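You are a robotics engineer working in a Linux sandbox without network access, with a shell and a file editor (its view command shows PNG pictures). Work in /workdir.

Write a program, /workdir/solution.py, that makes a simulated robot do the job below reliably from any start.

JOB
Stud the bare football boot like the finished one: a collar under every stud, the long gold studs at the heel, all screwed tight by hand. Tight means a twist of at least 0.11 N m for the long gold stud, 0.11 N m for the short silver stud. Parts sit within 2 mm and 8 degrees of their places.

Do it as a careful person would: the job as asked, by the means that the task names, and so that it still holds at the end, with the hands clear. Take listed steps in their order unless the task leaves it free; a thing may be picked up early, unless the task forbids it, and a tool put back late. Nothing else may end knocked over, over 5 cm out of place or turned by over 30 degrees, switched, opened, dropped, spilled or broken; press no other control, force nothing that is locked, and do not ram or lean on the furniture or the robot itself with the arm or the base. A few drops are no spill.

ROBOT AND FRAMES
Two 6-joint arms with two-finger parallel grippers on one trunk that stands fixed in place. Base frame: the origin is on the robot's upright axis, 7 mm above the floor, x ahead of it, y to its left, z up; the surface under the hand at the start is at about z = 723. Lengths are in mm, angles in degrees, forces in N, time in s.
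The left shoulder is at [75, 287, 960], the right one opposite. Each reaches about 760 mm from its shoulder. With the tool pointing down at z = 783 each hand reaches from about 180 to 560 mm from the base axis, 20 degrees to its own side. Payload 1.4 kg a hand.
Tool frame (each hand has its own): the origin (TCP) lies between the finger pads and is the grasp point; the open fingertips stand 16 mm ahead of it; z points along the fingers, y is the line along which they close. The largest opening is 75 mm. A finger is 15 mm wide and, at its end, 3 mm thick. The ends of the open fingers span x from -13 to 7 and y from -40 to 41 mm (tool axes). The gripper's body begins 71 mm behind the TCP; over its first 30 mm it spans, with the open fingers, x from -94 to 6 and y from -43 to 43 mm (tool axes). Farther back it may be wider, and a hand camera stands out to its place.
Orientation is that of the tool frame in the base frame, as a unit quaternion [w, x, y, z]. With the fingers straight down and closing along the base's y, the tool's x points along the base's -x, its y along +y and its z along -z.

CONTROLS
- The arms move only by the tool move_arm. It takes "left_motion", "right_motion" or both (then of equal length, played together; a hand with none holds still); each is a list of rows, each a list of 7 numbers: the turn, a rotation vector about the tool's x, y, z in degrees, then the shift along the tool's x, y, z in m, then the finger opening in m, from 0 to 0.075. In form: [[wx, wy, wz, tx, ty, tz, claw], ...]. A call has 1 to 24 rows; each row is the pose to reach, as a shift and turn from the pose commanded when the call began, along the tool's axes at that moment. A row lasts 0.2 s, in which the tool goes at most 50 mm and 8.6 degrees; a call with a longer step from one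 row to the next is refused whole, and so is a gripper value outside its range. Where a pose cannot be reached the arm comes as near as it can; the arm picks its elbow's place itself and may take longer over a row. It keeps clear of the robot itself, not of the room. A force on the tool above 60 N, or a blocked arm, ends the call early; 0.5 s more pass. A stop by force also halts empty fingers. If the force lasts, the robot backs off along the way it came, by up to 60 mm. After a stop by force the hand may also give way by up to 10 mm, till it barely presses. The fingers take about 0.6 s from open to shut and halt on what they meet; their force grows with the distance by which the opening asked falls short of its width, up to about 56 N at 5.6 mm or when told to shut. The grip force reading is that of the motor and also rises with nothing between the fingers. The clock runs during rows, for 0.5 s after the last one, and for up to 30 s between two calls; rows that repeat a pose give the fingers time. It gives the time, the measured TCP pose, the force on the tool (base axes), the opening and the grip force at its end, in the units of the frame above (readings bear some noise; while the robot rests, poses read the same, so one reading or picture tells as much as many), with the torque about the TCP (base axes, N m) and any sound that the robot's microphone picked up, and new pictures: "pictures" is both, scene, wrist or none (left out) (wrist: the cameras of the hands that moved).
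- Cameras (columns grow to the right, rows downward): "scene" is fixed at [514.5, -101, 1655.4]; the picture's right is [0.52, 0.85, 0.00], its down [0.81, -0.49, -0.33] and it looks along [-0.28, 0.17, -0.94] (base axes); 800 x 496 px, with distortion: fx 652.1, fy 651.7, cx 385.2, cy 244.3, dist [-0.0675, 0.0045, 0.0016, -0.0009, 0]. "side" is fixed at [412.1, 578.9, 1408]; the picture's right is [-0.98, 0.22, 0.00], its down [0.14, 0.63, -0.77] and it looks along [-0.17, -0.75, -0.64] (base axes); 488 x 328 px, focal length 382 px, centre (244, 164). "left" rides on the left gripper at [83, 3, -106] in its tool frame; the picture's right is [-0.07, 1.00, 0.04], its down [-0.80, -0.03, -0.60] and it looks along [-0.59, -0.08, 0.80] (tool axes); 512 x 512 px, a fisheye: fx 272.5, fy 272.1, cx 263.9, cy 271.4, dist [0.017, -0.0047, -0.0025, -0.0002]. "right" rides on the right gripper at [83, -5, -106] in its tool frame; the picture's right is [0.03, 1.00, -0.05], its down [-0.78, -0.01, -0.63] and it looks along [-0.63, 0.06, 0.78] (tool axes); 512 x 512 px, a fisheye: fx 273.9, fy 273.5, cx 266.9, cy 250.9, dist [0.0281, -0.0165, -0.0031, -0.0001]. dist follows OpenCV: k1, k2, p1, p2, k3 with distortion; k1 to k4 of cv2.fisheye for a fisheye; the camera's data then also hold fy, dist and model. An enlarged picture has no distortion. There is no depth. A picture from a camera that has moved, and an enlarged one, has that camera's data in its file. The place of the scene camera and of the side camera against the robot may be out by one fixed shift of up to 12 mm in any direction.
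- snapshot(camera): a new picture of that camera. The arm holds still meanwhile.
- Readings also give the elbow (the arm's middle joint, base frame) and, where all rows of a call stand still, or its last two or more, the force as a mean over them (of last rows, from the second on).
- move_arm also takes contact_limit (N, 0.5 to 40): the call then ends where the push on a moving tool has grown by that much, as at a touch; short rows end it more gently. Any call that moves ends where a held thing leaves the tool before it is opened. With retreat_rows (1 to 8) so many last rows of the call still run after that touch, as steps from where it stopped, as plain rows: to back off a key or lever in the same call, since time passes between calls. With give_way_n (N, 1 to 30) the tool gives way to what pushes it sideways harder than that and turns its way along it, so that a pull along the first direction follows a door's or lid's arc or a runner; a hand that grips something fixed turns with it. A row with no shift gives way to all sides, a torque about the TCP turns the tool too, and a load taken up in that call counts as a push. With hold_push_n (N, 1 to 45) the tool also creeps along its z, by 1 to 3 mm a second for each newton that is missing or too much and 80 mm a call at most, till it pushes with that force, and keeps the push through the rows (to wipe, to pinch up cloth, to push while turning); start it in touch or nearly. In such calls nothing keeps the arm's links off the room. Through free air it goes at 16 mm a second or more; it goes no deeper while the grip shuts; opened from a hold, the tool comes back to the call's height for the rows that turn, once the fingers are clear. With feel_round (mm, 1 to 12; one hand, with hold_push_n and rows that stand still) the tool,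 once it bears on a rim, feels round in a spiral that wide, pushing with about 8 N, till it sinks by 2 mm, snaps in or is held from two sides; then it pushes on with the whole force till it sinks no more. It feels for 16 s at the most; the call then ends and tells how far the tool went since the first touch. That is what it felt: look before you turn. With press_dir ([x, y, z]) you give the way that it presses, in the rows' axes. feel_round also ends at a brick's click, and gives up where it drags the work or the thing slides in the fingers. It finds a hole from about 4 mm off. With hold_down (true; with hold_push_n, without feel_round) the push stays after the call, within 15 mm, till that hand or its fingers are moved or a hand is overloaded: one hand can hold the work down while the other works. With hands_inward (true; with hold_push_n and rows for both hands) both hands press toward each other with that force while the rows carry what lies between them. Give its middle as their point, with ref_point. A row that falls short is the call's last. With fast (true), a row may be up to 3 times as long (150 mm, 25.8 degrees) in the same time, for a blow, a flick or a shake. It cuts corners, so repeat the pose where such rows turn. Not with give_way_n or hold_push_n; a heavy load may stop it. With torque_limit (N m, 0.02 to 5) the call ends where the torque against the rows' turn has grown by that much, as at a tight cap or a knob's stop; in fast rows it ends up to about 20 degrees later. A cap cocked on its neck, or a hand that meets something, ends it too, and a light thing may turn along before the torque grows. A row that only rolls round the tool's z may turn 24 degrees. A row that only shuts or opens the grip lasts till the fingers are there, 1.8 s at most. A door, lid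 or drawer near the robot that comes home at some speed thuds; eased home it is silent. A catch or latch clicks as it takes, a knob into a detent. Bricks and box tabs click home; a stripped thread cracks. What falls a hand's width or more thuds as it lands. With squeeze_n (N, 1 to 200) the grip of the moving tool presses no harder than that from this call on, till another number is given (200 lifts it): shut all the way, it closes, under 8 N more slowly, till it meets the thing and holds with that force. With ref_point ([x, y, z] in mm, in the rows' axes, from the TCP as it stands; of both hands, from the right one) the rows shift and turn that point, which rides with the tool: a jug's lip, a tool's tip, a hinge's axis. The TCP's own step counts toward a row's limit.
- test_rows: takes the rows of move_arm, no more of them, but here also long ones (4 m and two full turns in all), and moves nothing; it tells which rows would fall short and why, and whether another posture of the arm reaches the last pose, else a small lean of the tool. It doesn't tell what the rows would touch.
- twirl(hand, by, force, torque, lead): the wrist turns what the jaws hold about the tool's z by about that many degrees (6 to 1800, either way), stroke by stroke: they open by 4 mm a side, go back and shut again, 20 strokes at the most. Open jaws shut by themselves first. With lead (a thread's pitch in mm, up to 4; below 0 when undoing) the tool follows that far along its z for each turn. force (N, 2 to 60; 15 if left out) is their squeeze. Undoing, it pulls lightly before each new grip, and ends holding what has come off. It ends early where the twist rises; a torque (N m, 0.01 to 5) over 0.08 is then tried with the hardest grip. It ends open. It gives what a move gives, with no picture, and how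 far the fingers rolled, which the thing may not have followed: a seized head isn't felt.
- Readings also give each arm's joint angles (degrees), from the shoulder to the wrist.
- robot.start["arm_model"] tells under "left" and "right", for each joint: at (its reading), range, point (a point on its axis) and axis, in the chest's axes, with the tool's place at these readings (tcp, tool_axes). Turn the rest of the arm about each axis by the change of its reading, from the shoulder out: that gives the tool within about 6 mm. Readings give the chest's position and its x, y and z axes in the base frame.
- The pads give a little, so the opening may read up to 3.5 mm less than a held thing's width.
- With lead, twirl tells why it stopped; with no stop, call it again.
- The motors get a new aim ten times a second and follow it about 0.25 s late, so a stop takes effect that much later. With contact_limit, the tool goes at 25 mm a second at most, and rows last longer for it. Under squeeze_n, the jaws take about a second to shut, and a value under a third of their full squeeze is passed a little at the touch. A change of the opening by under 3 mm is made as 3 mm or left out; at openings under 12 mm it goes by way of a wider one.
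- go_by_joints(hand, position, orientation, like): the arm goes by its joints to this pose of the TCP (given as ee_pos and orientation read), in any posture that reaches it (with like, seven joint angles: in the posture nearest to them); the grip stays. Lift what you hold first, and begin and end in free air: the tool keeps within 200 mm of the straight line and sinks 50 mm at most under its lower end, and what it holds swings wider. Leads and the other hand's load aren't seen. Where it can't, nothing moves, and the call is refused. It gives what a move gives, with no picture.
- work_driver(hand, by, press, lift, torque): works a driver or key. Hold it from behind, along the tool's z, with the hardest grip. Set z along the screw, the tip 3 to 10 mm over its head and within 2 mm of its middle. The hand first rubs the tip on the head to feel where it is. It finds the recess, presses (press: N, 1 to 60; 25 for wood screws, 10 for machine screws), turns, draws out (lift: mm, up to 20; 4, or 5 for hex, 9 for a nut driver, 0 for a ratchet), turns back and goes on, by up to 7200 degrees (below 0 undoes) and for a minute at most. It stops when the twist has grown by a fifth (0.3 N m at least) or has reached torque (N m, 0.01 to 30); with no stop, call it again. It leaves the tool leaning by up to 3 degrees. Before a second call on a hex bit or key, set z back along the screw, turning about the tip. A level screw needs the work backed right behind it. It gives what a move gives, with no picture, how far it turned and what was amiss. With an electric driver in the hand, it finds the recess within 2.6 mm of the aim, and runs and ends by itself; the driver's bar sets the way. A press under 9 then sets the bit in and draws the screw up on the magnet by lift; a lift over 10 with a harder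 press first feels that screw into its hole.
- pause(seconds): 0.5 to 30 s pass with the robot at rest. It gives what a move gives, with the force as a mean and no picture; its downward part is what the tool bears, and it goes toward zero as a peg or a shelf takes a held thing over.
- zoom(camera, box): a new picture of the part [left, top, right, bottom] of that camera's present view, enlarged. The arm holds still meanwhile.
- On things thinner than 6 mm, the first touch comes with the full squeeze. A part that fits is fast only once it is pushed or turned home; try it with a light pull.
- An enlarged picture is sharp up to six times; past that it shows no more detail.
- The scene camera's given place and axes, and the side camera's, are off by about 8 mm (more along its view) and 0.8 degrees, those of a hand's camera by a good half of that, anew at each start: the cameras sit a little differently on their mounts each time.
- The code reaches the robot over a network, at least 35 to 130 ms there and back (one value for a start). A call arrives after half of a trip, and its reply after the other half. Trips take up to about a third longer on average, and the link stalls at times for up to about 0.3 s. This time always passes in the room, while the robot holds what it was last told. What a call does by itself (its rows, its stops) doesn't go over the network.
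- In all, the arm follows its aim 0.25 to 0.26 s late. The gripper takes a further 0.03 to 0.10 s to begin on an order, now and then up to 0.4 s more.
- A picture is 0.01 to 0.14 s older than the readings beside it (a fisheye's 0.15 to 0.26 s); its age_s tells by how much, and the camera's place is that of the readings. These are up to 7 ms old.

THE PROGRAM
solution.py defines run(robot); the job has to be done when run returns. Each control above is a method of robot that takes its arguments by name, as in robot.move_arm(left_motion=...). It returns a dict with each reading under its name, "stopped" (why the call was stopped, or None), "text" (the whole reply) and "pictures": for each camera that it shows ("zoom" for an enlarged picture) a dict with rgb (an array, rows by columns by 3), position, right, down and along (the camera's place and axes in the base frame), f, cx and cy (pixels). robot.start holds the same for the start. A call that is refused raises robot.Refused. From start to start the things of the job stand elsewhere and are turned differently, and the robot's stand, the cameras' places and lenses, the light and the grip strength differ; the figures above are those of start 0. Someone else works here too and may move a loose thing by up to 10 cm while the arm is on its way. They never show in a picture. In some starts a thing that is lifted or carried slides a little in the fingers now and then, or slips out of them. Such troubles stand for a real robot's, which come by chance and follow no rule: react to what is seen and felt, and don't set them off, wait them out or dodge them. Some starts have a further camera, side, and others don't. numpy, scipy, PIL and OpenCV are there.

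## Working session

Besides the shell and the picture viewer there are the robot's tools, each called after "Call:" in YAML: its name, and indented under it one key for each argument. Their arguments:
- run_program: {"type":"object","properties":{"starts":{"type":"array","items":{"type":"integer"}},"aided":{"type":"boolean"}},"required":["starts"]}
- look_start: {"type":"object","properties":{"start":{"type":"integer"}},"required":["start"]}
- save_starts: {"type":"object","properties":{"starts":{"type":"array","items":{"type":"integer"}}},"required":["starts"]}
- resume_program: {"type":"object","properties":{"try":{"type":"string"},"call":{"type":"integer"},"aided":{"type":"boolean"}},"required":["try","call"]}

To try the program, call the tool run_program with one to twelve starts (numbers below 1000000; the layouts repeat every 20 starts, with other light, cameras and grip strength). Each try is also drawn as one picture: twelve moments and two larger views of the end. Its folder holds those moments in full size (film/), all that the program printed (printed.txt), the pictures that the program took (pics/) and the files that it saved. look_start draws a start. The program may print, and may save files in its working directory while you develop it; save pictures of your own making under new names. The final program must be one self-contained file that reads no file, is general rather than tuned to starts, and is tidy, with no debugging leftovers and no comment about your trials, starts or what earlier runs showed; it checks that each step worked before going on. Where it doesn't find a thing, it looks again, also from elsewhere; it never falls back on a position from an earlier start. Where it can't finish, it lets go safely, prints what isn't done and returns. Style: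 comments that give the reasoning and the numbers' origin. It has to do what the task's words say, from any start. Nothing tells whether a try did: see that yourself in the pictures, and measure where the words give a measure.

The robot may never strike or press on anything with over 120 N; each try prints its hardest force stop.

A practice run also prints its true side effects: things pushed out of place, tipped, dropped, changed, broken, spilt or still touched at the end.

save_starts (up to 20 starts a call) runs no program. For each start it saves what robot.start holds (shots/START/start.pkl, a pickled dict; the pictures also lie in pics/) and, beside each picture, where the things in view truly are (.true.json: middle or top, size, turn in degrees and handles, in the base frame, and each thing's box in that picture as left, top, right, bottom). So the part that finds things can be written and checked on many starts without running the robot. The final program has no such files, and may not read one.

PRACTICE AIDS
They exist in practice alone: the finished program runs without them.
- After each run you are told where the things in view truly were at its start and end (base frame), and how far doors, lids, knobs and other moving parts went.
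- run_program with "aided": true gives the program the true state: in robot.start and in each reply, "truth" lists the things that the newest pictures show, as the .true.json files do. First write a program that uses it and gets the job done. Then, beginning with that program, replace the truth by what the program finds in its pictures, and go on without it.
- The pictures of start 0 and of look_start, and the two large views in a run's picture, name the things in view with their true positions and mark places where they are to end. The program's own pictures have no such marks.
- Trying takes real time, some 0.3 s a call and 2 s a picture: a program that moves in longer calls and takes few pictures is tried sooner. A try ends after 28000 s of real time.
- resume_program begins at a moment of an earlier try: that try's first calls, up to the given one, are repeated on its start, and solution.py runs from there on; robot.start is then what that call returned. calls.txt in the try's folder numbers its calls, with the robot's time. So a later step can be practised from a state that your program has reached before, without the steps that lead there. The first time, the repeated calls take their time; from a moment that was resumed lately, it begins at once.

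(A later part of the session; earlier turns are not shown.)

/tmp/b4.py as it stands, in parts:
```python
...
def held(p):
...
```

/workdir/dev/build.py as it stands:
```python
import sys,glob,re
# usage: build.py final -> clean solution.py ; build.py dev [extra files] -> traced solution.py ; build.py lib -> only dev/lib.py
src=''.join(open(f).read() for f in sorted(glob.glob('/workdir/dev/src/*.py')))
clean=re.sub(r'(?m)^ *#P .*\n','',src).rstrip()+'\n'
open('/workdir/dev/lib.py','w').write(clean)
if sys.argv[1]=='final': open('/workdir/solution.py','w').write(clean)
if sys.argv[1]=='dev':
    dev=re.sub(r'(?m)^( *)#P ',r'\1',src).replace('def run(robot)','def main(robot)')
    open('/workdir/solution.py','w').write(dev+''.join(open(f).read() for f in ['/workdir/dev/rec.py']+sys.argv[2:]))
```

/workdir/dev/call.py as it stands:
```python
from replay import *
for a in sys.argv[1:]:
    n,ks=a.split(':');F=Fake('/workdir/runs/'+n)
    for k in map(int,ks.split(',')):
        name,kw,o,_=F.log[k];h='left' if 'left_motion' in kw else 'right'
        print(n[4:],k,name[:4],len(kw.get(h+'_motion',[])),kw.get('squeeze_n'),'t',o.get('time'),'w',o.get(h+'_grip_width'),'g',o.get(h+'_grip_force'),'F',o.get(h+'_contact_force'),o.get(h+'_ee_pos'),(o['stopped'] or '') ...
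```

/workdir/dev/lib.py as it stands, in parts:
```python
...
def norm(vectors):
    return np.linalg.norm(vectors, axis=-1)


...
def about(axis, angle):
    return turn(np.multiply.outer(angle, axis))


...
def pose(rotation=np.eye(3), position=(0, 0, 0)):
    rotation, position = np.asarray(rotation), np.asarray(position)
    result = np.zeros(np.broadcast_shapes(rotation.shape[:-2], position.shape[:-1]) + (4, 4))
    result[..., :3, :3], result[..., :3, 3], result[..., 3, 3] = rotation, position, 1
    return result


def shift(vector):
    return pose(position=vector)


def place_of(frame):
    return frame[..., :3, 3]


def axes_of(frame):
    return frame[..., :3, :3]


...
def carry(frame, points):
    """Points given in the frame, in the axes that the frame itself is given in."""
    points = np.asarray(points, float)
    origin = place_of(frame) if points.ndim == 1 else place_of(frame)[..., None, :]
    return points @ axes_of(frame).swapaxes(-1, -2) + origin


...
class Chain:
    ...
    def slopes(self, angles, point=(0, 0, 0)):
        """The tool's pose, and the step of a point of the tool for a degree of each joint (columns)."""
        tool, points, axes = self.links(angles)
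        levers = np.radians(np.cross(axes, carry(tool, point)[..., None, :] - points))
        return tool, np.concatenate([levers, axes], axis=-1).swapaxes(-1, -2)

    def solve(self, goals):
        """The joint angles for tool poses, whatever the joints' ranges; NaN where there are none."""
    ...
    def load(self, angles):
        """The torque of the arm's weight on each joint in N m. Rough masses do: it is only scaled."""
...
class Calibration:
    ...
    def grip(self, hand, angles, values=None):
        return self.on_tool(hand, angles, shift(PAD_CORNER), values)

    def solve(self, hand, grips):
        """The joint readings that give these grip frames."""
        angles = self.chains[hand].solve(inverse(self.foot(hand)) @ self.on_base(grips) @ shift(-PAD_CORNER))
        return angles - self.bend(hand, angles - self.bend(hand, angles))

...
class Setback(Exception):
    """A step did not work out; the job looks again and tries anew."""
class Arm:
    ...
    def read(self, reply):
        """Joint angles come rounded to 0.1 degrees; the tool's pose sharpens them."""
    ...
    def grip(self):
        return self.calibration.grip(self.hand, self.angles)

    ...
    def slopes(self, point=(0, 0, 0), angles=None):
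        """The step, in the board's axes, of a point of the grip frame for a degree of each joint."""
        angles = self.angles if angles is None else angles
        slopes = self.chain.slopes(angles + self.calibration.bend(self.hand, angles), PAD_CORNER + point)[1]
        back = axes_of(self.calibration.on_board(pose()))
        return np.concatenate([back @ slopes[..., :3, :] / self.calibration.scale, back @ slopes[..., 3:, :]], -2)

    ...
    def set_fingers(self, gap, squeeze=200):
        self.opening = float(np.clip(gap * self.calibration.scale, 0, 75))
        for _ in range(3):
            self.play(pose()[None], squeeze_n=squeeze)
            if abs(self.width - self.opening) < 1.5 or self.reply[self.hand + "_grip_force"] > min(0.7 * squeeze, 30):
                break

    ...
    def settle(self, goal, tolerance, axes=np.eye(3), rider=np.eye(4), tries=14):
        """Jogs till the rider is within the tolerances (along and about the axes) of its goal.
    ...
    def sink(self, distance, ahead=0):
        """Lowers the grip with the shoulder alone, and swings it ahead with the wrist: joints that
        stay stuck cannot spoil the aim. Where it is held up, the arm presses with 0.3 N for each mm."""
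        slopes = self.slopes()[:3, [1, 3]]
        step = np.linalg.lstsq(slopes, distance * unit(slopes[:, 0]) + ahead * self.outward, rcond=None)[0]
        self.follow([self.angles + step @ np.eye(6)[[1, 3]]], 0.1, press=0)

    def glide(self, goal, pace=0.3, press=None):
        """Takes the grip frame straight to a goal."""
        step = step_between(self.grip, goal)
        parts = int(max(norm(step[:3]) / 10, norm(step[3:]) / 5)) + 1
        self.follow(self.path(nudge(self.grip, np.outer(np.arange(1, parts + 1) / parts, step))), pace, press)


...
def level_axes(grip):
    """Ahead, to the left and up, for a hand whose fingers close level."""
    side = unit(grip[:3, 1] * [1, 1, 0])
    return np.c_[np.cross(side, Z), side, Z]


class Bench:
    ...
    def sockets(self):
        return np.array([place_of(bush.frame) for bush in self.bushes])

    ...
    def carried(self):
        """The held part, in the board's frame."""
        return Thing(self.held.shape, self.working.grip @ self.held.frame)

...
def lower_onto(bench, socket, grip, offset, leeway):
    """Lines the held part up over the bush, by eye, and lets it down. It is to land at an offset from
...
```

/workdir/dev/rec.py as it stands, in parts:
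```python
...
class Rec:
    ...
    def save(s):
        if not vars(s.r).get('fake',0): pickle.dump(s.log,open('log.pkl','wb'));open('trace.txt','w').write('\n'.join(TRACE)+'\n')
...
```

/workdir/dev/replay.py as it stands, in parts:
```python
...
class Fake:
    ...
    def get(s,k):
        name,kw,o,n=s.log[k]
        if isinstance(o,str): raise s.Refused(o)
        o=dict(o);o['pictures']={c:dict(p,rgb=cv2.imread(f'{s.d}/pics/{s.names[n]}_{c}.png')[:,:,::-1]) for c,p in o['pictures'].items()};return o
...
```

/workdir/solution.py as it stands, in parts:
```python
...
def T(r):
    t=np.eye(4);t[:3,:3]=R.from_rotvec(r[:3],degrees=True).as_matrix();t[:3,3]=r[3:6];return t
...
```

```bash
cd /workdir && sed -n 1,60p dev/src/30_pictures.py && cat > dev/mkstate.py <<'E'
"""mkstate.py RUN CALL FUNC -> dev/state.b64 with the locals of FUNC at that call"""
from replay import *
import types,io,zlib,base64
run,k,fn=sys.argv[1],int(sys.argv[2]),sys.argv[3]
d='/workdir/runs/'+run;m=sys.modules['sol']=types.ModuleType('sol');exec(compile(open(d+'/solution.py').read(),'sol','exec'),vars(m));L={}
try: m.run(Fake(d,k))
except End as e:
    print(e);tb=e.__traceback__
    while tb: L[tb.tb_frame.f_code.co_name]=dict(tb.tb_frame.f_locals);tb=tb.tb_next
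print(list(L))
names={id(v):n for n,v in vars(m).items() if isinstance(v,m.Shape)}
for n in('STOCK','FINISHED_COLLARS'): names.update({id(v):f'{n}[{i}]' for i,v in enumerate(getattr(m,n))})
class Pk(pickle.Pickler):
    def persistent_id(s,o):
        if isinstance(o,m.Rec): return 'REC'
        if isinstance(o,np.ndarray) and o.size>100000: return f'np.zeros({o.shape},"{o.dtype}")'
        return names.get(id(o))
f=io.BytesIO();Pk(f).dump(L[fn]);b=base64.b64encode(zlib.compress(f.getvalue()));open('/workdir/dev/state.b64','wb').write(b);print(len(b),list(L[fn]))
E
cat > dev/mkresume.py <<'E'
"""mkresume.py body.py -> solution.py = dev build + restored state + body (defines experiment(**locals))"""
import sys,os
open('/tmp/state.py','w').write(f'''
import io,zlib,base64
class Un(pickle.Unpickler):
    def persistent_load(s,p): return eval(p)
    def find_class(s,m,n): return globals()[n] if m=='sol' else super().find_class(m,n)
def main(robot): experiment(**Un(io.BytesIO(zlib.decompress(base64.b64decode({open('/workdir/dev/state.b64','rb').read()})))).load())
'''+open(sys.argv[1]).read())
os.system('python3 /workdir/dev/build.py dev /tmp/state.py')
E
time timeout 570 dev/py dev/mkstate.py 025_start47 1474 start_thread
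```

```text
# ---------------------------------------------------------------------------------------------
# Pictures: finding the model's edges in them
# ---------------------------------------------------------------------------------------------


class Picture:
    """A picture with its lens. Whoever takes it sets its frame (the camera in the board's frame)
    and its screens (things that may hide others)."""

    def __init__(self, data):
        self.rgb = cv2.GaussianBlur(np.float32(data["rgb"]), (0, 0), 0.7)
        self.size = np.array(self.rgb.shape[1::-1])
        self.focal = np.array([data["f"], data.get("fy", data["f"])])
        self.centre = np.array([data["cx"], data["cy"]]) - 0.5  # the data count from a pixel's corner
        self.model, self.dist = data.get("model"), np.array(data.get("dist", np.zeros(5)), float)
        axes = np.array([data["right"], data["down"], data["along"]]).T
        self.reported = pose(turn(turn_of(axes)), data["position"])
        self.frame, self.screens = self.reported, []

    def pixels(self, points, frame=None):
        """Where points show, by OpenCV's lens models."""
        local = carry(inverse(self.frame if frame is None else frame), points)
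        flat, depth, k = local[..., :2], local[..., 2:], self.dist
        if self.model == "fisheye":
            angle = np.arctan2(norm(flat)[..., None], depth)
            flat = unit(flat) * angle * np.polyval([k[3], k[2], k[1], k[0], 1], angle ** 2)
        else:
            flat = flat / np.maximum(depth, 1)
            square = (flat ** 2).sum(-1, keepdims=True)
            radial = np.polyval([k[4], k[1], k[0], 1], square)
            flat = flat * (radial + 2 * (flat @ k[[3, 2]])[..., None]) + square * k[[3, 2]]
        return flat * self.focal + self.centre

    def rays(self, pixels):
        """The directions in which pixels look."""
        matrix = np.diag([*self.focal, 1])
        matrix[:2, 2] = self.centre
        undistort = cv2.fisheye.undistortPoints if self.model == "fisheye" else cv2.undistortPoints
        flat = undistort(np.array(pixels, float).reshape(-1, 1, 2), matrix, self.dist)[:, 0]
        return unit(np.c_[flat, np.ones(len(flat))]) @ axes_of(self.frame).T

    def grain(self, point):
        """Pixels to the millimetre at a point."""
        return self.focal[0] / norm(point - place_of(self.frame))

    def holds(self, points):
        """Which points are within the picture. A fisheye's is black beyond 63 degrees from its axis."""
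        pixels, ahead = self.pixels(points), unit(points - place_of(self.frame)) @ self.frame[:3, 2]
        return ((pixels > 4) & (pixels < self.size - 5)).all(1) & (ahead > np.cos(np.radians(63)))

    def shows(self, points, owner=None):
        """Which points are in view. Their owner is not hidden by its own earlier likeness."""
        shown, eye = self.holds(points), place_of(self.frame)
        rays = unit(points - eye)
        for screen in self.screens:
            way = screen.middle - eye
            itself = owner and owner.shape is screen.shape and norm(owner.middle - screen.middle) < 11
            if way @ way - (rays @ way).max() ** 2 < screen.shape.radius ** 2 and not itself:
                back = inverse(screen.frame)
                for solid in screen.shape.solids:
far heel: long gold stud on its collar, twisted with 0.31 N m
far middle: short silver stud on its collar, twisted with 0.36 N m
far toe: short silver stud on its collar, twisted with 0.33 N m
near heel: the right arm did not get to its aim: stopped in row 2 (right hand): the held thing left the tool; the commanded pose is now the measured one

['<module>', 'run', 'main', 'do_job', 'do_step', 'fit_part', 'start_thread', 'lower_onto', 'sink', 'follow', 'send', 'play', 'f']
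28944 ['bench', 'socket', 'arm', 'shape', 'grip', 'ahead']
real	2m5.533s
user	2m3.213s
sys	0m0.954s
```

```bash
cd /workdir && cat > dev/e1.py <<'E'
def experiment(bench,socket,arm,grip,**_):
    c=bench.sockets[socket]
    for yaw in (25,-25,10,-10,0,0,0):
        arm.sink(-14)
        g=pose(about(Z,yaw),c)@shift(-c)@grip
        arm.glide(shift(16*Z)@g)
        try: lower_onto(bench,socket,g,np.zeros(3),[.35,.25])
        except Setback as e: print(yaw,e,len(REC.log));return
        print(yaw,'ok',round(arm.gap,1),TRACE[-1])
E
python3 dev/mkresume.py dev/e1.py
```

```text
(no output)
```

Call:
resume_program:
  try: "025_start47"
  call: 1474

```text
start 47: the program ran to its end; ended at 2114 s after 121 calls; force stops 0; side effects: fb stud0 is still touched; picture: runs/029_start47/film.png
truly, at the start (base frame, mm): stud collar middle [315.0, 115.0, 751.0], turned -82.0 degrees; stud collar middle [323.0, 62.0, 751.0], turned -82.0 degrees; stud collar middle [330.0, 9.0, 751.0], turned -82.0 degrees; stud collar middle [368.0, 123.0, 751.0], turned -82.0 degrees; stud collar middle [376.0, 70.0, 751.0], turned -82.0 degrees; stud collar middle [383.0, 17.0, 751.0], turned -82.0 degrees; long gold stud middle [395.0, -105.0, 747.0], turned 38.0 degrees; long gold stud middle [453.0, -228.0, 747.0], turned 67.0 degrees; short silver stud middle [271.0, -46.0, 738.0], turned 2.0 degrees; short silver stud middle [342.0, -132.0, 747.0], turned 155.0 degrees; short silver stud middle [402.0, -170.0, 747.0], turned 42.0 degrees; short silver stud middle [464.0, -286.0, 747.0], turned -164.0 degrees; finished football boot middle [486.0, 179.0, 829.0], turned -82.0 degrees; bare football boot middle [529.0, -125.0, 818.0], turned -82.0 degrees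; boot work board middle [437.0, 10.0, 743.0], turned -82.0 degrees
truly, at the end (base frame, mm): stud collar middle [560.0, -146.0, 896.0], turned -125.0 degrees; stud collar middle [564.0, -195.0, 896.0], turned -127.0 degrees; stud collar middle [512.0, -201.0, 896.0], turned -114.0 degrees; stud collar middle [495.0, -31.0, 896.0], turned -98.0 degrees; stud collar middle [537.0, -25.0, 896.0], turned -131.0 degrees; stud collar middle [503.0, -153.0, 896.0], turned -114.0 degrees; long gold stud middle [495.0, -31.0, 909.0], turned 171.0 degrees; long gold stud middle [536.0, -25.0, 904.0], turned -118.0 degrees; short silver stud middle [561.0, -146.0, 902.0], turned -97.0 degrees; short silver stud middle [342.0, -131.0, 747.0], turned 155.0 degrees; short silver stud middle [564.0, -194.0, 902.0], turned -43.0 degrees; bare football boot middle [528.0, -122.0, 818.0], turned -83.0 degrees; boot work board middle [436.0, 10.0, 743.0], turned -82.0 degrees; finished football boot middle [486.0, 180.0, 829.0], turned -82.0 degrees
25 ok 12.7 [11]    down [-0.03  0.2  -0.2 ]
-25 ok 12.7 [25]    down [0.53 0.07 0.6 ]
10 ok 12.7 [50]    down [-1.27  0.79 -0.11]
-10 ok 11.2 [72]    down [-0.13  0.19  1.32]
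0 ok 11.2 [93]    down [-0.19  0.07 -0.28]
0 ok 11.2 [109]    down [-0.7   0.28  0.2 ]
0 ok 11.2 [121]    down [-0.92  0.67  0.02]
```

```bash
cd /workdir && dev/tr 029_start47 0 130 'look|settle' | cut -c1-120; dev/py - <<'E'
import pickle
L=pickle.load(open('/workdir/runs/029_start47/log.pkl','rb'))
for k in (10,11,12,24,25,26,49,50,51,71,72,73,92,93,94,108,109,110,120,121):
    o=L[k][2];print(k,o['right_ee_pos'],o['right_contact_force'],o['right_grip_width'],o['right_grip_force'],[l for l in o['text'].split('\n') if 'heard' in l])
E
```

```text
[4] held [38.75 33.79 32.94] [.45 -.03 -.01 .02 -.16] gap 12.65
[4] off [-.46 3.57 19.14]
[7] held [38.25 34.13 32.51] [-.32 .03 .01 .04 .31] gap 12.65
[7] off [.6 .72 8.1]
[10] held [40.25 36.13 33.79] [-.22 -. -.01 -.02 .11] gap 12.65
[10] off [-.03 -.02 6.79]
[11] down [-.03 .2 -.2]
[16] held [37.1 31.66 31.11] [.27 -.03 -.04 -.79 -.75] gap 12.65
[16] off [-2.75 .55 16.82]
[21] held [36.1 31.11 30.81] [-.53 -.01 -.08 -.05 .78] gap 12.65
[21] off [-.08 -.8 7.15]
[24] held [35.75 30.39 30.39] [.32 -. .02 .02 -.25] gap 12.65
[24] off [.34 .02 7.22]
[25] down [.53 .07 .6]
[30] held [45.5 38.97 39.53] [.14 .04 -.07 1.94 -1.74] gap 12.65
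[30] off [-2.68 .49 17.75]
[33] held [42.55 40.76 38.59] [-1.28 -. -.15 -. 1.56] gap 12.65
[33] off [.56 .54 10.77]
[42] held [44.35 37.7 35.28] [-.38 . -.08 -.13 .83] gap 12.65
[42] off [-1.02 -1.65 7.65]
[49] held [47.05 37.53 37.1] [-.17 .01 -.02 -.05 .21] gap 12.65
[49] off [-.33 -.11 7.15]
[50] down [-1.27 .79 -.11]
[54] held [41.5 35.28 34.85] [1.26 -.08 .4 -2.22 -1.67] gap 12.65
[54] off [-1.5 .41 19.26]
[57] held [38. 32.73 31.88] [-.79 .01 -.11 -.02 1.21] gap 12.65
[57] off [-2.21 .55 5.51]
[65] held [28.85 33.02 31.75] [.18 .01 .05 .08 -.47] gap 12.65
[65] off [.71 .06 8.18]
[68] held [39. 34.17 33.02] [.18 -.01 . -. -.18] gap 12.65
[68] off [.48 -.23 7.37]
[71] held [38.85 33.45 33.45] [.06 .02 .03 .05 -.23] gap 12.65
[71] off [-.01 .07 6.54]
[72] down [-.13 .19 1.32]
[76] held [26. 22.74 22.53] [2.11 -.03 -1.19 1.34 -.23] gap 11.16
[76] off [-1.19 -1.63 16.58]
[80] held [25.7 21.72 19.08] [-.79 .04 -.05 .06 .88] gap 11.16
[80] off [-1.41 -.11 6.]
[89] held [24.1 29.45 18.15] [-.38 . -.04 .12 .42] gap 11.16
[89] off [-.83 .35 7.35]
[92] held [37.8 32.56 30.01] [.12 .01 .01 .09 -.15] gap 11.16
[92] off [.27 -.16 6.01]
[93] down [-.19 .07 -.28]
[97] held [40.65 34.13 34.55] [.55 -.04 .15 -.35 -1.78] gap 11.16
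[97] off [-2.08 3.07 16.18]
[103] held [36.85 31.32 31.45] [-1.08 .03 -.09 -.05 1.09] gap 11.16
[103] off [-1.26 .45 6.39]
[108] held [35. 31.02 30.47] [-.08 -.03 -.12 .05 .6] gap 11.16
[108] off [-.44 .02 7.5]
[109] down [-.7 .28 .2]
[113] held [41.8 34.68 33.7] [.46 .02 .22 1.09 -2.35] gap 11.16
[113] off [-2.49 -.58 18.15]
[116] held [36.15 31.15 30.43] [-1.02 .03 -.07 -.03 .88] gap 11.16
[116] off [-1.67 1.47 9.61]
[120] held [37.35 31.15 31.15] [-.22 -.04 -.12 .02 .66] gap 11.16
[120] off [-.06 .12 6.79]
[121] down [-.92 .67 .02]Traceback (most recent call last):
  File "<stdin>", line 4, in <module>
KeyError: 'right_ee_pos'
```

```bash
cd /workdir && cat > dev/snaps.py <<'E'
import sys,re,glob,pickle,numpy as np
from scipy.spatial.transform import Rotation as Ro
R=[]
for d in sorted(glob.glob(f'/workdir/runs/{sys.argv[1]}*')):
    c=None;L=pickle.load(open(d+'/log.pkl','rb'));by=0
    for l in open(d+'/trace.txt'):
        try: v=[np.array(x.split(),float) for x in re.findall(r'\[([-\d. e]*)\]',l)]
        except: continue
        w=l.split()
        if len(w)<2: continue
        if w[1]=='SURVEY': B=v[1][5]
        elif w[1]=='look': by=v[-1][-1]
        elif w[1]=='bring': c='stud' in l;gold='gold' in l;s=int(w[2])
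        elif not c: continue
        elif w[1]=='held': g=float(w[-1])
        elif w[1]=='off': off=v[1];ko=int(v[0][0])
        elif w[1] in('down','BALK') and int(v[0][0])==ko+1:
            k=ko+1;h='left' if 'left_motion' in L[k][1] else 'right';o=L[k][2];q=o[h+'_orientation'];z=Ro.from_quat([*q[1:],q[0]]).as_matrix()[:,2]
            nx=L[k+1][2].get(h+'_grip_width',0)
            R.append((int(d[-2:]),k,s,gold,(np.degrees(np.arctan2(z[1],z[0]))-B-by),*off,*(v[1] if w[1]=='down' else [9,9,9]),g,o[h+'_grip_width'],nx))
R=np.array(R);np.set_printoptions(precision=1,suppress=True,linewidth=150,threshold=10**6);C=R[R[:,11]>12.2]
a=C[:,12]<C[:,11]-.8;b=(C[:,13]<C[:,11]-.8)&~a;print(len(C),a.sum(),b.sum());print(C[a]);print(C[b])
print('others',np.percentile(C[~a&~b][:,5:11],[5,25,50,75,95],axis=0))
E
dev/py dev/snaps.py '02[45]'
```

```text
113 19 4
[[  42.   852.     1.     0.    43.6    0.5    0.     7.2   -0.3    0.2   -0.6   12.7   11.5   11.2]
 [  44.   342.     0.     1.    33.2   -0.2   -0.2    7.1    1.7    1.     0.2   13.    11.3   11.1]
 [  44.  1340.     2.     0.    46.2   -0.1   -0.2    6.7   -1.    -0.8    0.1   13.    11.1   10.8]
 [  45.   388.     0.     1.    29.7   -0.    -0.2    7.1   -1.1    0.    -1.    13.    11.8   11.4]
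 [  46.  1430.     1.     0.    38.6   -0.1    0.1    5.3   -1.2    0.8   -1.1   12.8   11.6   11.6]
 [  47.   468.     0.     1.    43.4    0.2    0.1    7.5    1.    -0.2    0.7   12.7   11.2   11.2]
 [  47.  1475.     3.     1.    44.5   -0.4   -0.     7.7    9.     9.     9.    12.7    0.    29.9]
 [  48.   467.     0.     1.    48.2   -0.6    0.1    7.3    0.6   -0.1    0.3   12.8   11.2   11.2]
 [  49.  1701.     4.     0.    49.7   -0.1    0.1    6.8    9.     9.     9.    13.    11.4   11.4]
 [  51.  2083.     5.     0.    30.9   -0.1   -0.     7.5   -0.5   -0.    -1.3   12.9   11.5   11.5]
 [  52.  1581.     2.     0.    45.     0.5    0.1    6.7   -0.1   -0.1    0.8   12.9   11.2   11.2]
 [  52.  2523.     5.     0.    47.5    0.6    0.     6.    -0.     0.1    0.4   13.    11.3   11.3]
 [  62.   804.     1.     0.    41.3    0.     0.     6.5   -0.9    0.1   -0.1   12.8   11.9   11.3]
 [  62.  1042.     2.     0.    44.6    0.3   -0.1    7.7   -1.2   -0.1   -0.4   12.9   11.3   11.3]
 [  64.   422.     0.     1.    34.8   -0.5   -0.1    7.7   -0.2   -0.2    0.6   12.9   10.7   10.7]
 [  64.   954.     3.     1.    37.3   -0.6   -0.     7.6    0.1   -0.1    1.3   12.9   10.7   10.7]
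 [  64.  1201.     2.     0.    46.2    0.3   -0.3    7.     0.1    0.1    0.5   12.7   10.7   10.7]
 [  65.   764.     2.     0.    39.9   -0.     0.3    6.3   -0.    -0.1   -0.8   12.6   11.2   10.9]
 [  65.  1172.     4.     0.    39.    -0.3    0.3    7.2   -0.5    0.2   -0.    12.6   10.9   10.9]]
[[  44.   584.     1.     0.    51.3   -0.4   -0.2    8.1   -0.5   -0.1   -0.1   12.8   12.    11.7]
 [  45.  1409.     4.     0.    35.7   -0.2   -0.1    7.3    0.1   -0.4    0.6   13.    12.8   11.1]
 [  46.   823.     0.     1.    46.9   -0.5    0.1    5.6    0.7    0.2    0.4   12.8   13.1   11.6]
 [  65.   984.     3.     1.    33.6    0.     0.     7.3    0.3   -0.     0.8   12.6   12.5   10.9]]
others [[-0.4 -0.3  6.1 -0.5 -0.5 -1. ]
 [-0.2 -0.1  6.7 -0.2 -0.1 -0.5]
 [-0.   0.   7.   0.   0.1 -0.1]
 [ 0.2  0.1  7.4  0.4  0.3  0.3]
 [ 0.5  0.3  8.3  1.8  0.6  1. ]]
```

```bash
cd /workdir && cat >> dev/snaps.py <<'E'
print(np.sort(C[~a&~b][:,4]).round())
F=R[R[:,11]<=12.2];print('flats',F[:,[0,4,10,11,12]])
E
dev/py dev/snaps.py '02[45]' | tail -n +30;  dev/py dev/snaps.py '01[89]' 2>&1| cut -c1-150 | head -40
```

```text
[ -3.   1.   6.  11.  17.  23.  23.  23.  24.  24.  24.  25.  30.  30.  31.  31.  31.  32.  32.  33.  33.  34.  34.  35.  35.  36.  36.  37.  37.
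  37.  38.  38.  38.  39.  40.  40.  40.  40.  40.  41.  41.  41.  41.  41.  41.  41.  43.  43.  43.  44.  44.  44.  45.  45.  45.  45.  45.  45.
  46.  46.  46.  46.  46.  47.  47.  47.  48.  48.  49.  49.  49.  50.  51.  51.  51.  51.  52.  52.  52.  53.  53.  53.  54.  56.  56.  57.  57.
  58.  59. 107.]
flats [[43.  41.8 -0.1 11.3 11.2]
 [45.  38.9 -0.2 11.1 11.2]
 [54.  35.3 -0.8 11.3 10.6]
 [47.  39.9  0.3 11.2 11.2]
 [48.  47.4  0.2 11.1 11.2]
 [49.  38.7  0.6 11.2 11.4]
 [50.  51.2 -0.8 11.3 10.9]
 [51.  51.6 -0.8 11.3 11.5]
 [51.  38.3 -0.3 12.  11.5]
 [55.  55.9 -0.4 11.7 11.2]]
37 4 3
[[  20.  1102.     2.     0.    39.3   -0.    -0.1    6.8   -0.5   -0.5   -0.1   13.    11.6   11.6]
 [  29.  1188.     5.     0.    41.7   -0.1   -0.1    7.     0.6    0.3    0.2   12.7   11.6   11.6]
 [  30.   588.     1.     0.    39.5   -0.2    0.1    6.9   -0.1    0.7   -1.2   12.5   11.5   10.8]
 [  35.  2182.     2.     0.    50.5   -0.2   -0.3    6.8   -0.6    0.1    1.4   12.9   11.    11. ]]
[[  29.   587.     1.     0.    48.8   -0.1    0.1    6.8   -0.1    0.2   -0.3   12.7   12.5   11.2]
 [  29.   794.     2.     0.    53.2   -0.1   -0.1    7.1   -0.2   -0.5    0.2   12.7   12.9   11.6]
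 [  37.  1947.     5.     0.    -7.3   -0.1   -0.2    6.6   -0.1   -1.     3.6   12.8   12.7    2.4]]
others [[-0.2 -0.3  5.8 -0.2 -1.2 -1.2]
 [-0.1 -0.2  6.8 -0.  -0.  -0.8]
 [ 0.  -0.   7.1  0.2  0.2 -0.1]
 [ 0.1  0.2  7.5  0.7  0.6  0.2]
 [ 0.2  0.3  8.   1.9  0.9  4.2]]
[-3. 20. 22. 31. 33. 35. 37. 38. 38. 39. 40. 40. 40. 41. 41. 42. 44. 45. 45. 46. 46. 47. 48. 48. 50. 53. 53. 54. 57. 58.]
flats [[20.  51.5 -0.2 11.8 11.2]
 [23.  42.  -0.6 11.9 11.2]
 [30.  49.4  0.6 11.  10.6]
 [35.  56.   0.5 11.6 11.2]
 [37.  49.1 -0.5 12.1 11.8]]
```

```bash
cd /workdir && cat > dev/e1.py <<'E'
def experiment(bench,socket,arm,grip,**_):
    c=bench.sockets[socket];out=[]
    arm.set_fingers(0,55)
    try:
        print(arm.gap);arm.sink(11.66);print('first',arm.gap,arm.reply['right_ee_pos'])
        for yaw in np.random.default_rng(1).uniform(-12,4,15):
            if arm.gap<11.5: break
            arm.sink(-10)
            g=pose(about(Z,yaw),c)@shift(-c)@grip
            arm.glide(shift(12*Z)@g)
            lower_onto(bench,socket,g,np.zeros(3),[.35,.25]);out.append((yaw,arm.gap))
    except Setback as e: print(e,len(REC.log),arm.reply['right_ee_pos'])
    print(np.array(out).T)
E
python3 dev/mkresume.py dev/e1.py
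```

```text
(no output)
```

Call:
resume_program:
  try: "025_start47"
  call: 1474

```text
start 47: the program ran to its end; ended at 2009 s after 24 calls; force stops 0; side effects: fb stud0 is still touched; picture: runs/030_start47/film.png
truly, at the start (base frame, mm): stud collar middle [315.0, 115.0, 751.0], turned -82.0 degrees; stud collar middle [323.0, 62.0, 751.0], turned -82.0 degrees; stud collar middle [330.0, 9.0, 751.0], turned -82.0 degrees; stud collar middle [368.0, 123.0, 751.0], turned -82.0 degrees; stud collar middle [376.0, 70.0, 751.0], turned -82.0 degrees; stud collar middle [383.0, 17.0, 751.0], turned -82.0 degrees; long gold stud middle [395.0, -105.0, 747.0], turned 38.0 degrees; long gold stud middle [453.0, -228.0, 747.0], turned 67.0 degrees; short silver stud middle [271.0, -46.0, 738.0], turned 2.0 degrees; short silver stud middle [342.0, -132.0, 747.0], turned 155.0 degrees; short silver stud middle [402.0, -170.0, 747.0], turned 42.0 degrees; short silver stud middle [464.0, -286.0, 747.0], turned -164.0 degrees; finished football boot middle [486.0, 179.0, 829.0], turned -82.0 degrees; bare football boot middle [529.0, -125.0, 818.0], turned -82.0 degrees; boot work board middle [437.0, 10.0, 743.0], turned -82.0 degrees
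truly, at the end (base frame, mm): stud collar middle [562.0, -146.0, 896.0], turned -123.0 degrees; stud collar middle [566.0, -194.0, 896.0], turned -125.0 degrees; stud collar middle [515.0, -202.0, 896.0], turned -113.0 degrees; stud collar middle [494.0, -32.0, 896.0], turned -87.0 degrees; stud collar middle [535.0, -25.0, 896.0], turned -129.0 degrees; stud collar middle [505.0, -154.0, 896.0], turned -113.0 degrees; long gold stud middle [494.0, -32.0, 909.0], turned -139.0 degrees; long gold stud middle [535.0, -26.0, 904.0], turned -116.0 degrees; short silver stud middle [562.0, -145.0, 902.0], turned -96.0 degrees; short silver stud middle [342.0, -131.0, 747.0], turned 155.0 degrees; short silver stud middle [567.0, -194.0, 902.0], turned -42.0 degrees; bare football boot middle [529.0, -122.0, 818.0], turned -81.0 degrees; boot work board middle [436.0, 10.0, 743.0], turned -82.0 degrees; finished football boot middle [486.0, 180.0, 829.0], turned -82.0 degrees
12.453502617835163
first 11.955362513121756 [491.5, -44.2, 908.3]
[[-3.81]
 [10.86]]
```

```bash
cd /workdir && dev/tr 030_start47 0 130 'settle' | cut -c1-120; dev/py dev/call.py 030_start47:1,2,3,24; cat > dev/e1.py <<'E'
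def experiment(bench,socket,arm,grip,**_):
    c=bench.sockets[socket];out=[]
    arm.set_fingers(0,55)
    def say(n):
        o=arm.reply;z=REC.zoom(camera='right',box=[206,183,291,268]);t=[t for t in z.get('truth',[]) if norm(np.array(t['centre'])[:2]-[494,-32])<8]
        print(n,carry(bench.carried.frame,-9*Z)-c-BUSH.top*Z,o['right_grip_width'],o['right_grip_force'],o['right_contact_force'],[(x['centre'],x['yaw'],x['tilt']) for x in t],[l for l in o['text'].split('\n') if 'heard' in l])
    try:
        say(0);arm.sink(3.5);say(1)
        for i in range(12):
            arm.jog(np.eye(6)[1]*.07);say(i+2)
    except Setback as e: print(e,len(REC.log),arm.reply['right_ee_pos'])
E
python3 dev/mkresume.py dev/e1.py
```

```text
[5] look 7 missing -4 [-.82 .83 -.39] boot [-.34 1.61 .19]
[6] held [27.05 20.95 21.72] [-.19 -.17 -1.53 -1.42 .43] gap 11.96
[6] off [-2.61 1.6 11.37]
[11] look 7 missing -4 [-.02 -.1 -.] boot [-.36 1.57 .17]
[12] held [23.75 20.15 17.04] [.72 -.12 .03 -.81 .08] gap 10.86
[12] off [.87 -.44 7.61]
[16] look 7 missing -4 [-.03 -.03 .11] boot [-.32 1.58 .18]
[17] held [20.15 19. 18.45] [1.23 -.02 .1 -. -1.09] gap 10.86
[17] off [1.1 .07 6.51]
[22] look 7 missing -4 [.09 -.03 .29] boot [-.31 1.67 .18]
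[23] held [23. 18.83 17.72] [.08 -. .01 .04 .05] gap 10.86
[23] off [-.16 .08 7.57]
[24] down [.3 .16 .74]
start47 1 move 1 55 t 1987.4 w 12.5 g 57.9 F [1.3, 0.5, -0.9] [491.9, -44.8, 914.5]  []
start47 2 move 8 None t 1989.7 w 12.0 g 57.1 F [-1.8, -1.0, 0.4] [491.5, -44.2, 908.3]  []
start47 3 move 8 None t 1991.9 w 12.0 g 58.2 F [-0.3, -0.9, -2.4] [491.6, -43.4, 916.1]  []
start47 24 move 8 None t 2008.6 w 10.9 g 58.3 F [-2.0, -0.9, 0.0] [489.7, -44.6, 908.5]  []
```

Call:
resume_program:
  try: "025_start47"
  call: 1474
  aided: true

```text
start 47: the program ran to its end; ended at 2003 s after 28 calls; force stops 0; side effects: fb stud0 is still touched; picture: runs/031_start47/film.png
truly, at the start (base frame, mm): stud collar middle [315.0, 115.0, 751.0], turned -82.0 degrees; stud collar middle [323.0, 62.0, 751.0], turned -82.0 degrees; stud collar middle [330.0, 9.0, 751.0], turned -82.0 degrees; stud collar middle [368.0, 123.0, 751.0], turned -82.0 degrees; stud collar middle [376.0, 70.0, 751.0], turned -82.0 degrees; stud collar middle [383.0, 17.0, 751.0], turned -82.0 degrees; long gold stud middle [395.0, -105.0, 747.0], turned 38.0 degrees; long gold stud middle [453.0, -228.0, 747.0], turned 67.0 degrees; short silver stud middle [271.0, -46.0, 738.0], turned 2.0 degrees; short silver stud middle [342.0, -132.0, 747.0], turned 155.0 degrees; short silver stud middle [402.0, -170.0, 747.0], turned 42.0 degrees; short silver stud middle [464.0, -286.0, 747.0], turned -164.0 degrees; finished football boot middle [486.0, 179.0, 829.0], turned -82.0 degrees; bare football boot middle [529.0, -125.0, 818.0], turned -82.0 degrees; boot work board middle [437.0, 10.0, 743.0], turned -82.0 degrees
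truly, at the end (base frame, mm): stud collar middle [561.0, -147.0, 896.0], turned -124.0 degrees; stud collar middle [565.0, -195.0, 896.0], turned -126.0 degrees; stud collar middle [514.0, -202.0, 896.0], turned -113.0 degrees; stud collar middle [494.0, -33.0, 896.0], turned -97.0 degrees; stud collar middle [536.0, -26.0, 896.0], turned -130.0 degrees; stud collar middle [504.0, -155.0, 896.0], turned -113.0 degrees; long gold stud middle [494.0, -33.0, 909.0], turned 140.0 degrees; long gold stud middle [535.0, -26.0, 904.0], turned -117.0 degrees; short silver stud middle [561.0, -146.0, 902.0], turned -96.0 degrees; short silver stud middle [342.0, -131.0, 747.0], turned 155.0 degrees; short silver stud middle [566.0, -195.0, 902.0], turned -42.0 degrees; bare football boot middle [528.0, -123.0, 818.0], turned -82.0 degrees; boot work board middle [437.0, 10.0, 743.0], turned -82.0 degrees; finished football boot middle [486.0, 180.0, 829.0], turned -82.0 degrees
0 [0.71 0.02 7.77] 12.5 57.9 [1.3, 0.5, -0.9] [([495.0, -32.0, 896.0], -98.0, 0), ([495.0, -34.0, 917.0], 140.0, 1)] []
1 [ 0.36 -0.09  5.44] 12.5 57.1 [-1.5, -1.4, -1.4] [([495.0, -32.0, 896.0], -98.0, 0), ([494.0, -34.0, 914.0], 140.0, 1)] []
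2 [-0.06 -0.2   0.52] 12.5 58.0 [-0.1, -0.6, -2.1] [([494.0, -33.0, 896.0], -97.0, 0), ([494.0, -33.0, 909.0], 140.0, 0)] []
3 [-0.15 -0.01  0.49] 12.5 57.9 [-1.2, 0.1, -0.5] [([494.0, -33.0, 896.0], -97.0, 0), ([494.0, -33.0, 909.0], 140.0, 0)] []
4 [-0.15 -0.01  0.49] 12.5 57.8 [0.8, 0.2, 0.3] [([494.0, -33.0, 896.0], -97.0, 0), ([494.0, -33.0, 909.0], 140.0, 0)] []
5 [-0.15 -0.01  0.49] 12.5 58.2 [3.6, 2.3, 0.2] [([494.0, -33.0, 896.0], -97.0, 0), ([494.0, -33.0, 909.0], 140.0, 0)] []
6 [-0.17  0.04  0.48] 12.5 58.2 [3.3, 0.9, -0.4] [([494.0, -33.0, 896.0], -97.0, 0), ([494.0, -33.0, 909.0], 140.0, 0)] []
7 [-0.09 -0.17  0.48] 12.5 57.8 [2.5, 1.4, 1.2] [([494.0, -33.0, 896.0], -97.0, 0), ([494.0, -33.0, 909.0], 140.0, 0)] []
8 [-0.09 -0.17  0.4 ] 12.5 58.0 [2.3, 0.2, -0.4] [([494.0, -33.0, 896.0], -97.0, 0), ([494.0, -33.0, 909.0], 140.0, 0)] []
9 [-0.09 -0.17  0.4 ] 12.5 57.5 [1.1, -0.4, -0.8] [([494.0, -33.0, 896.0], -97.0, 0), ([494.0, -33.0, 909.0], 140.0, 0)] []
10 [ 0.14 -0.11  0.53] 12.5 57.8 [2.7, -0.7, 1.9] [([494.0, -33.0, 896.0], -97.0, 0), ([494.0, -33.0, 909.0], 140.0, 0)] []
11 [ 0.16 -0.1   0.05] 12.5 57.9 [-1.0, -2.1, 4.0] [([494.0, -33.0, 896.0], -97.0, 0), ([494.0, -33.0, 909.0], 140.0, 0)] []
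12 [ 0.2  -0.07  0.11] 12.5 57.9 [-2.5, -2.6, 0.7] [([494.0, -33.0, 896.0], -97.0, 0), ([494.0, -33.0, 909.0], 140.0, 0)] []
13 [ 0.44 -0.    0.43] 12.5 58.5 [-4.4, -2.3, -1.5] [([494.0, -33.0, 896.0], -97.0, 0), ([494.0, -33.0, 909.0], 140.0, 0)] []
```

```bash
cd /workdir && cat > dev/e1.py <<'E'
def experiment(bench,socket,arm,grip,**_):
    c=bench.sockets[socket]+BUSH.top*Z;end=bench.held.frame@shift(-9*Z);R0=axes_of(arm.grip@end)
    arm.set_fingers(0,55);w0=arm.width
    def say(n):
        o=arm.reply;z=REC.zoom(camera='right',box=[206,183,291,268]);t=[t for t in z.get('truth',[]) if norm(np.array(t['centre'])[:2]-[494,-32])<8]
        print(n,place_of(arm.grip@end)-c,o['right_grip_width'],[(x['centre'][2],x['yaw'],x['tilt']) for x in t],[l for l in o['text'].split('\n') if 'heard' in l])
    jog=arm.jog;seen=[]
    def j(step):
        jog(step);seen.append(place_of(arm.grip@end)-c);P('tip',seen[-1],arm.width)
        if abs(arm.width-w0)>.25: raise Setback('event')
    arm.jog=j
    try:
        for rep in range(4):
            for z in (4,3,2.6,2.2,1.8,1.4,1.0,.6):
                arm.settle(pose(R0,c+z*Z),[.5,.5,.2,2,2,3],rider=end,tries=4)
            say(rep)
    except Setback as e: print(e,len(REC.log));say('ev')
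    print(np.array(seen[-8:]).T)
E
python3 dev/mkresume.py dev/e1.py
```

```text
(no output)
```

Call:
resume_program:
  try: "025_start47"
  call: 1474
  aided: true

```text
start 47: the program ran to its end; ended at 2036 s after 46 calls; force stops 0; side effects: fb stud0 is still touched; picture: runs/032_start47/film.png
truly, at the start (base frame, mm): stud collar middle [315.0, 115.0, 751.0], turned -82.0 degrees; stud collar middle [323.0, 62.0, 751.0], turned -82.0 degrees; stud collar middle [330.0, 9.0, 751.0], turned -82.0 degrees; stud collar middle [368.0, 123.0, 751.0], turned -82.0 degrees; stud collar middle [376.0, 70.0, 751.0], turned -82.0 degrees; stud collar middle [383.0, 17.0, 751.0], turned -82.0 degrees; long gold stud middle [395.0, -105.0, 747.0], turned 38.0 degrees; long gold stud middle [453.0, -228.0, 747.0], turned 67.0 degrees; short silver stud middle [271.0, -46.0, 738.0], turned 2.0 degrees; short silver stud middle [342.0, -132.0, 747.0], turned 155.0 degrees; short silver stud middle [402.0, -170.0, 747.0], turned 42.0 degrees; short silver stud middle [464.0, -286.0, 747.0], turned -164.0 degrees; finished football boot middle [486.0, 179.0, 829.0], turned -82.0 degrees; bare football boot middle [529.0, -125.0, 818.0], turned -82.0 degrees; boot work board middle [437.0, 10.0, 743.0], turned -82.0 degrees
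truly, at the end (base frame, mm): stud collar middle [562.0, -146.0, 896.0], turned -123.0 degrees; stud collar middle [566.0, -194.0, 896.0], turned -125.0 degrees; stud collar middle [515.0, -202.0, 896.0], turned -112.0 degrees; stud collar middle [493.0, -33.0, 896.0], turned -87.0 degrees; stud collar middle [534.0, -25.0, 896.0], turned -129.0 degrees; stud collar middle [504.0, -155.0, 896.0], turned -112.0 degrees; long gold stud middle [495.0, -33.0, 913.0], turned 153.0 degrees; long gold stud middle [534.0, -26.0, 904.0], turned -116.0 degrees; short silver stud middle [562.0, -145.0, 902.0], turned -96.0 degrees; short silver stud middle [342.0, -131.0, 747.0], turned 155.0 degrees; short silver stud middle [567.0, -193.0, 902.0], turned -41.0 degrees; bare football boot middle [529.0, -122.0, 818.0], turned -81.0 degrees; boot work board middle [436.0, 10.0, 743.0], turned -82.0 degrees; finished football boot middle [486.0, 180.0, 829.0], turned -82.0 degrees
0 [-1.4  -0.78  0.47] 12.5 [(896.0, -95.0, 0), (909.0, 136.0, 0)] []
event 46
ev [0.64 0.18 4.35] 11.7 [(896.0, -87.0, 0), (913.0, 153.0, 2)] []
[[-0.21 -0.58 -0.57 -0.54 -0.66 -0.43 -1.39  0.64]
 [ 0.4  -0.07 -0.11 -0.56 -0.4  -0.69 -0.8   0.18]
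 [ 3.94  3.26  3.24  3.01  3.01  3.01  2.24  4.35]]
```

```bash
cd /workdir && dev/tr 032_start47 0 130 'settle' | cut -c1-40 | tr '\n' ' '; dev/py dev/call.py 032_start47:44,45 | cut -c1-150; python3 - <<'E'
from PIL import Image
import glob
f=sorted(glob.glob('/workdir/runs/032_start47/pics/*zoom*.png'))+sorted(glob.glob('/workdir/runs/031_start47/pics/*zoom*.png'))[-1:]
im=[Image.open(x).resize((450,450)) for x in f[-4:]]
m=Image.new('RGB',(450*len(im),450))
for i,x in enumerate(im): m.paste(x,(450*i,0))
m.save('/tmp/exp2.png')
E
```

```text
[2] tip [-1.41 1.7 4.72] 12.50 [3] tip [-1.24 1.45 4.7] 12.50 [4] tip [-1.38 -.39 3.23] 12.50 [5] tip [-1.12 -.41 3.42] 12.50 [6] tip [-.8 -1.25 3.16] 12.50 [7] tip [-1.17 -.84 3.15] 12.50 [8] tip [-1.28 -.7 3.15] 12.50 [9] tip [-1.31 -.66 3.3] 12.50 [10] tip [-.3 -1.85 2.71] 12.50 [11] tip [-1.05 -.64 2.88] 12.50 [12] tip [-.97 -.73 2.89] 12.50 [13] tip [-1.17 -.67 2.76] 12.50 [14] tip [-1.24 -.63 2.6] 12.50 [15] tip [-1.08 -.67 2.7] 12.50 [16] tip [-1.16 -.64 2.72] 12.50 [17] tip [-1.52 -1.01 2.21] 12.50 [18] tip [-1.54 -.88 2.21] 12.50 [19] tip [-1.48 -.97 2.21] 12.50 [20] tip [-1.56 -1.09 2.1] 12.50 [21] tip [-1.62 -1.09 2.09] 12.50 [22] tip [-.94 -1.3 1.79] 12.50 [23] tip [-.81 .59 1.76] 12.50 [24] tip [-1.07 .33 1.58] 12.50 [25] tip [-.99 -.01 1.47] 12.50 [26] tip [-1.04 -.18 1.33] 12.50 [27] tip [-.97 -.45 1.25] 12.50 [28] tip [-1.07 -.36 1.27] 12.50 [29] tip [-1.11 -.52 1.15] 12.50 [30] tip [-1.37 -.92 .46] 12.50 [31] tip [-1.17 -.74 .67] 12.50 [32] tip [-1.51 -.64 .46] 12.50 [33] tip [-1.4 -.78 .47] 12.50 [35] tip [-1.48 -.64 .59] 12.50 [36] tip [-1.47 -.66 .59] 12.50 [37] tip [-1.92 1.23 3.11] 12.50 [38] tip [-.21 .4 3.94] 12.50 [39] tip [-.58 -.07 3.26] 12.50 [40] tip [-.57 -.11 3.24] 12.50 [41] tip [-.54 -.56 3.01] 12.50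 [42] tip [-.66 -.4 3.01] 12.50 [43] tip [-.43 -.69 3.01] 12.50 [44] tip [-1.39 -.8 2.24] 12.50 [45] tip [.64 .18 4.35] 11.70 start47 44 move 2 None t 2034.0 w 12.5 g 57.8 F [-1.0, -0.3, -1.2] [490.3, -45.8, 909.6]  []
start47 45 move 6 None t 2035.8 w 11.7 g 58.1 F [-1.0, -0.8, -0.3] [491.5, -43.7, 911.2]  []
```

View /tmp/exp2.png

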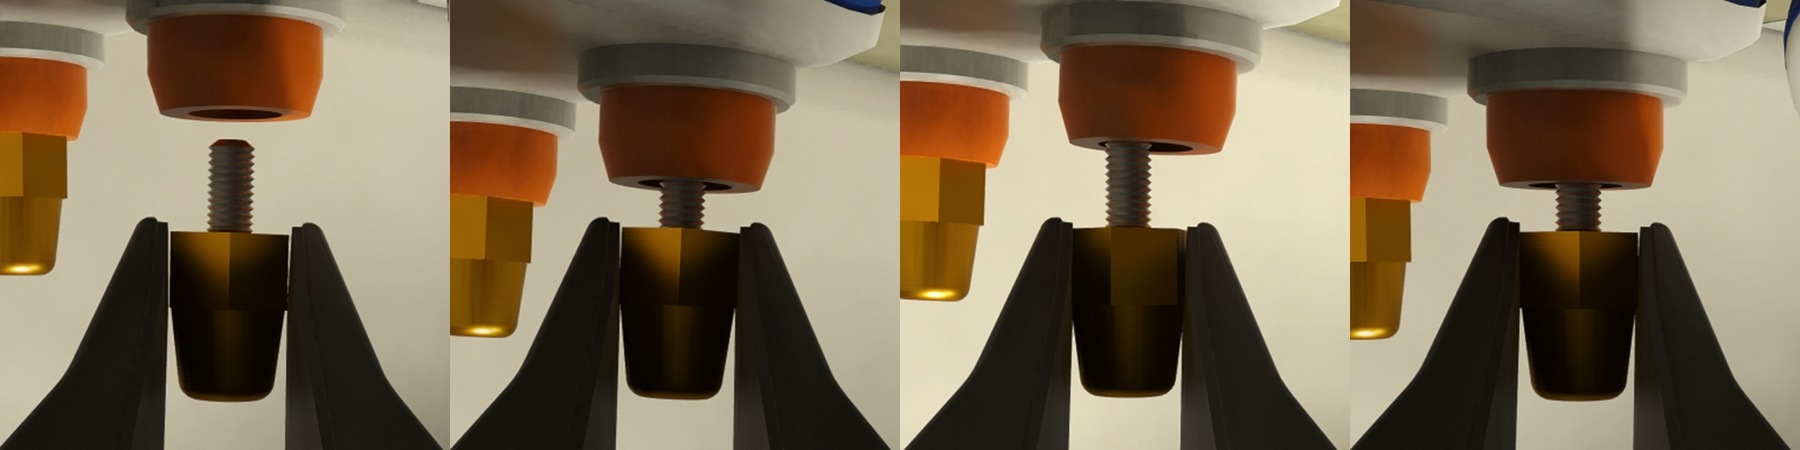

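```bash
cd /workdir && cat > dev/e1.py <<'E'
def experiment(bench,socket,arm,grip,**_):
    c=bench.sockets[socket];out=[]
    arm.set_fingers(0,55);w0=arm.width
    try:
        for yaw,aside in [(0,.8),(0,-.8)]*4+[(25,0)]*8+[(0,0)]*4:
            if abs(arm.width-w0)>.25: break
            g=pose(about(Z,yaw),c)@shift(-c)@grip
            if out: arm.sink(-10)
            if out and yaw!=out[-1][0]: arm.glide(shift(12*Z)@g)
            lower_onto(bench,socket,g,aside*g[:3,1],[.35,.2]);out.append((yaw,aside,arm.width,*(carry(bench.carried.frame,-9*Z)-bench.sockets[socket]-BUSH.top*Z)@level_axes(g)))
    except Setback as e: print(e,len(REC.log),arm.reply['right_ee_pos'])
    print(np.array(out).round(1).T)
E
python3 dev/mkresume.py dev/e1.py
```

```text
(no output)
```

Call:
resume_program:
  try: "025_start47"
  call: 1474

```text
start 47: the program ran to its end; ended at 2001 s after 17 calls; force stops 0; side effects: fb stud0 is still touched; picture: runs/033_start47/film.png
truly, at the start (base frame, mm): stud collar middle [315.0, 115.0, 751.0], turned -82.0 degrees; stud collar middle [323.0, 62.0, 751.0], turned -82.0 degrees; stud collar middle [330.0, 9.0, 751.0], turned -82.0 degrees; stud collar middle [368.0, 123.0, 751.0], turned -82.0 degrees; stud collar middle [376.0, 70.0, 751.0], turned -82.0 degrees; stud collar middle [383.0, 17.0, 751.0], turned -82.0 degrees; long gold stud middle [395.0, -105.0, 747.0], turned 38.0 degrees; long gold stud middle [453.0, -228.0, 747.0], turned 67.0 degrees; short silver stud middle [271.0, -46.0, 738.0], turned 2.0 degrees; short silver stud middle [342.0, -132.0, 747.0], turned 155.0 degrees; short silver stud middle [402.0, -170.0, 747.0], turned 42.0 degrees; short silver stud middle [464.0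, -286.0, 747.0], turned -164.0 degrees; finished football boot middle [486.0, 179.0, 829.0], turned -82.0 degrees; bare football boot middle [529.0, -125.0, 818.0], turned -82.0 degrees; boot work board middle [437.0, 10.0, 743.0], turned -82.0 degrees
truly, at the end (base frame, mm): stud collar middle [562.0, -147.0, 896.0], turned -124.0 degrees; stud collar middle [565.0, -195.0, 896.0], turned -126.0 degrees; stud collar middle [514.0, -202.0, 896.0], turned -113.0 degrees; stud collar middle [494.0, -32.0, 896.0], turned -98.0 degrees; stud collar middle [537.0, -26.0, 896.0], turned -130.0 degrees; stud collar middle [504.0, -155.0, 896.0], turned -113.0 degrees; long gold stud middle [495.0, -32.0, 909.0], turned 113.0 degrees; long gold stud middle [536.0, -26.0, 904.0], turned -117.0 degrees; short silver stud middle [562.0, -146.0, 902.0], turned -97.0 degrees; short silver stud middle [342.0, -131.0, 747.0], turned 155.0 degrees; short silver stud middle [566.0, -194.0, 902.0], turned -43.0 degrees; bare football boot middle [529.0, -122.0, 818.0], turned -82.0 degrees; boot work board middle [436.0, 10.0, 743.0], turned -82.0 degrees; finished football boot middle [486.0, 180.0, 829.0], turned -82.0 degrees
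[[ 0. ]
 [ 0.8]
 [10.9]
 [ 0.1]
 [ 0.1]
 [-0.1]]
```

```bash
cd /workdir && cat > dev/e1.py <<'E'
def experiment(bench,socket,arm,grip,**_):
    arm.set_fingers(0,55);g=grip
    def tip(): return (carry(bench.carried.frame,-9*Z)-bench.sockets[socket]-BUSH.top*Z)@level_axes(g)
    try:
        lower_onto(bench,socket,g,.8*g[:3,1],[.35,.2])
        for rep in range(3):
            arm.sink(-10);sink=arm.sink
            arm.sink=lambda d,ahead=0: sink(d) if d<0 else None
            lower_onto(bench,socket,g,0*Z,[.35,.2]);arm.sink=sink
            end=bench.held.frame@shift(-9*Z);R0=axes_of(arm.grip@end);c=bench.sockets[socket]+BUSH.top*Z
            arm.settle(pose(R0,c+4.5*Z+1.2*level_axes(g)[:,0]),[.35,.25,.5,2,2,3],level_axes(g),rider=end,tries=8)
            out=[]
            for i in range(16):
                sl=level_axes(g).T@arm.slopes(place_of(end))[:3,3:5]
                st=np.zeros(6);st[3:5]=np.linalg.solve(sl[1:],[-.5*tip()[1],-.4]);st[np.abs(st)<.04]=0
                arm.jog(st);out.append([*tip(),arm.width,arm.reply['right_contact_force'][2]]);REC.zoom(camera='right',box=[206,183,291,268])
                if tip()[2]<.6: break
            print(len(REC.log));print(np.array(out).round(1).T)
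    except Setback as e: print(e,len(REC.log),arm.reply['right_ee_pos']);print(np.array(out).round(1).T)
E
python3 dev/mkresume.py dev/e1.py
```

```text
(no output)
```

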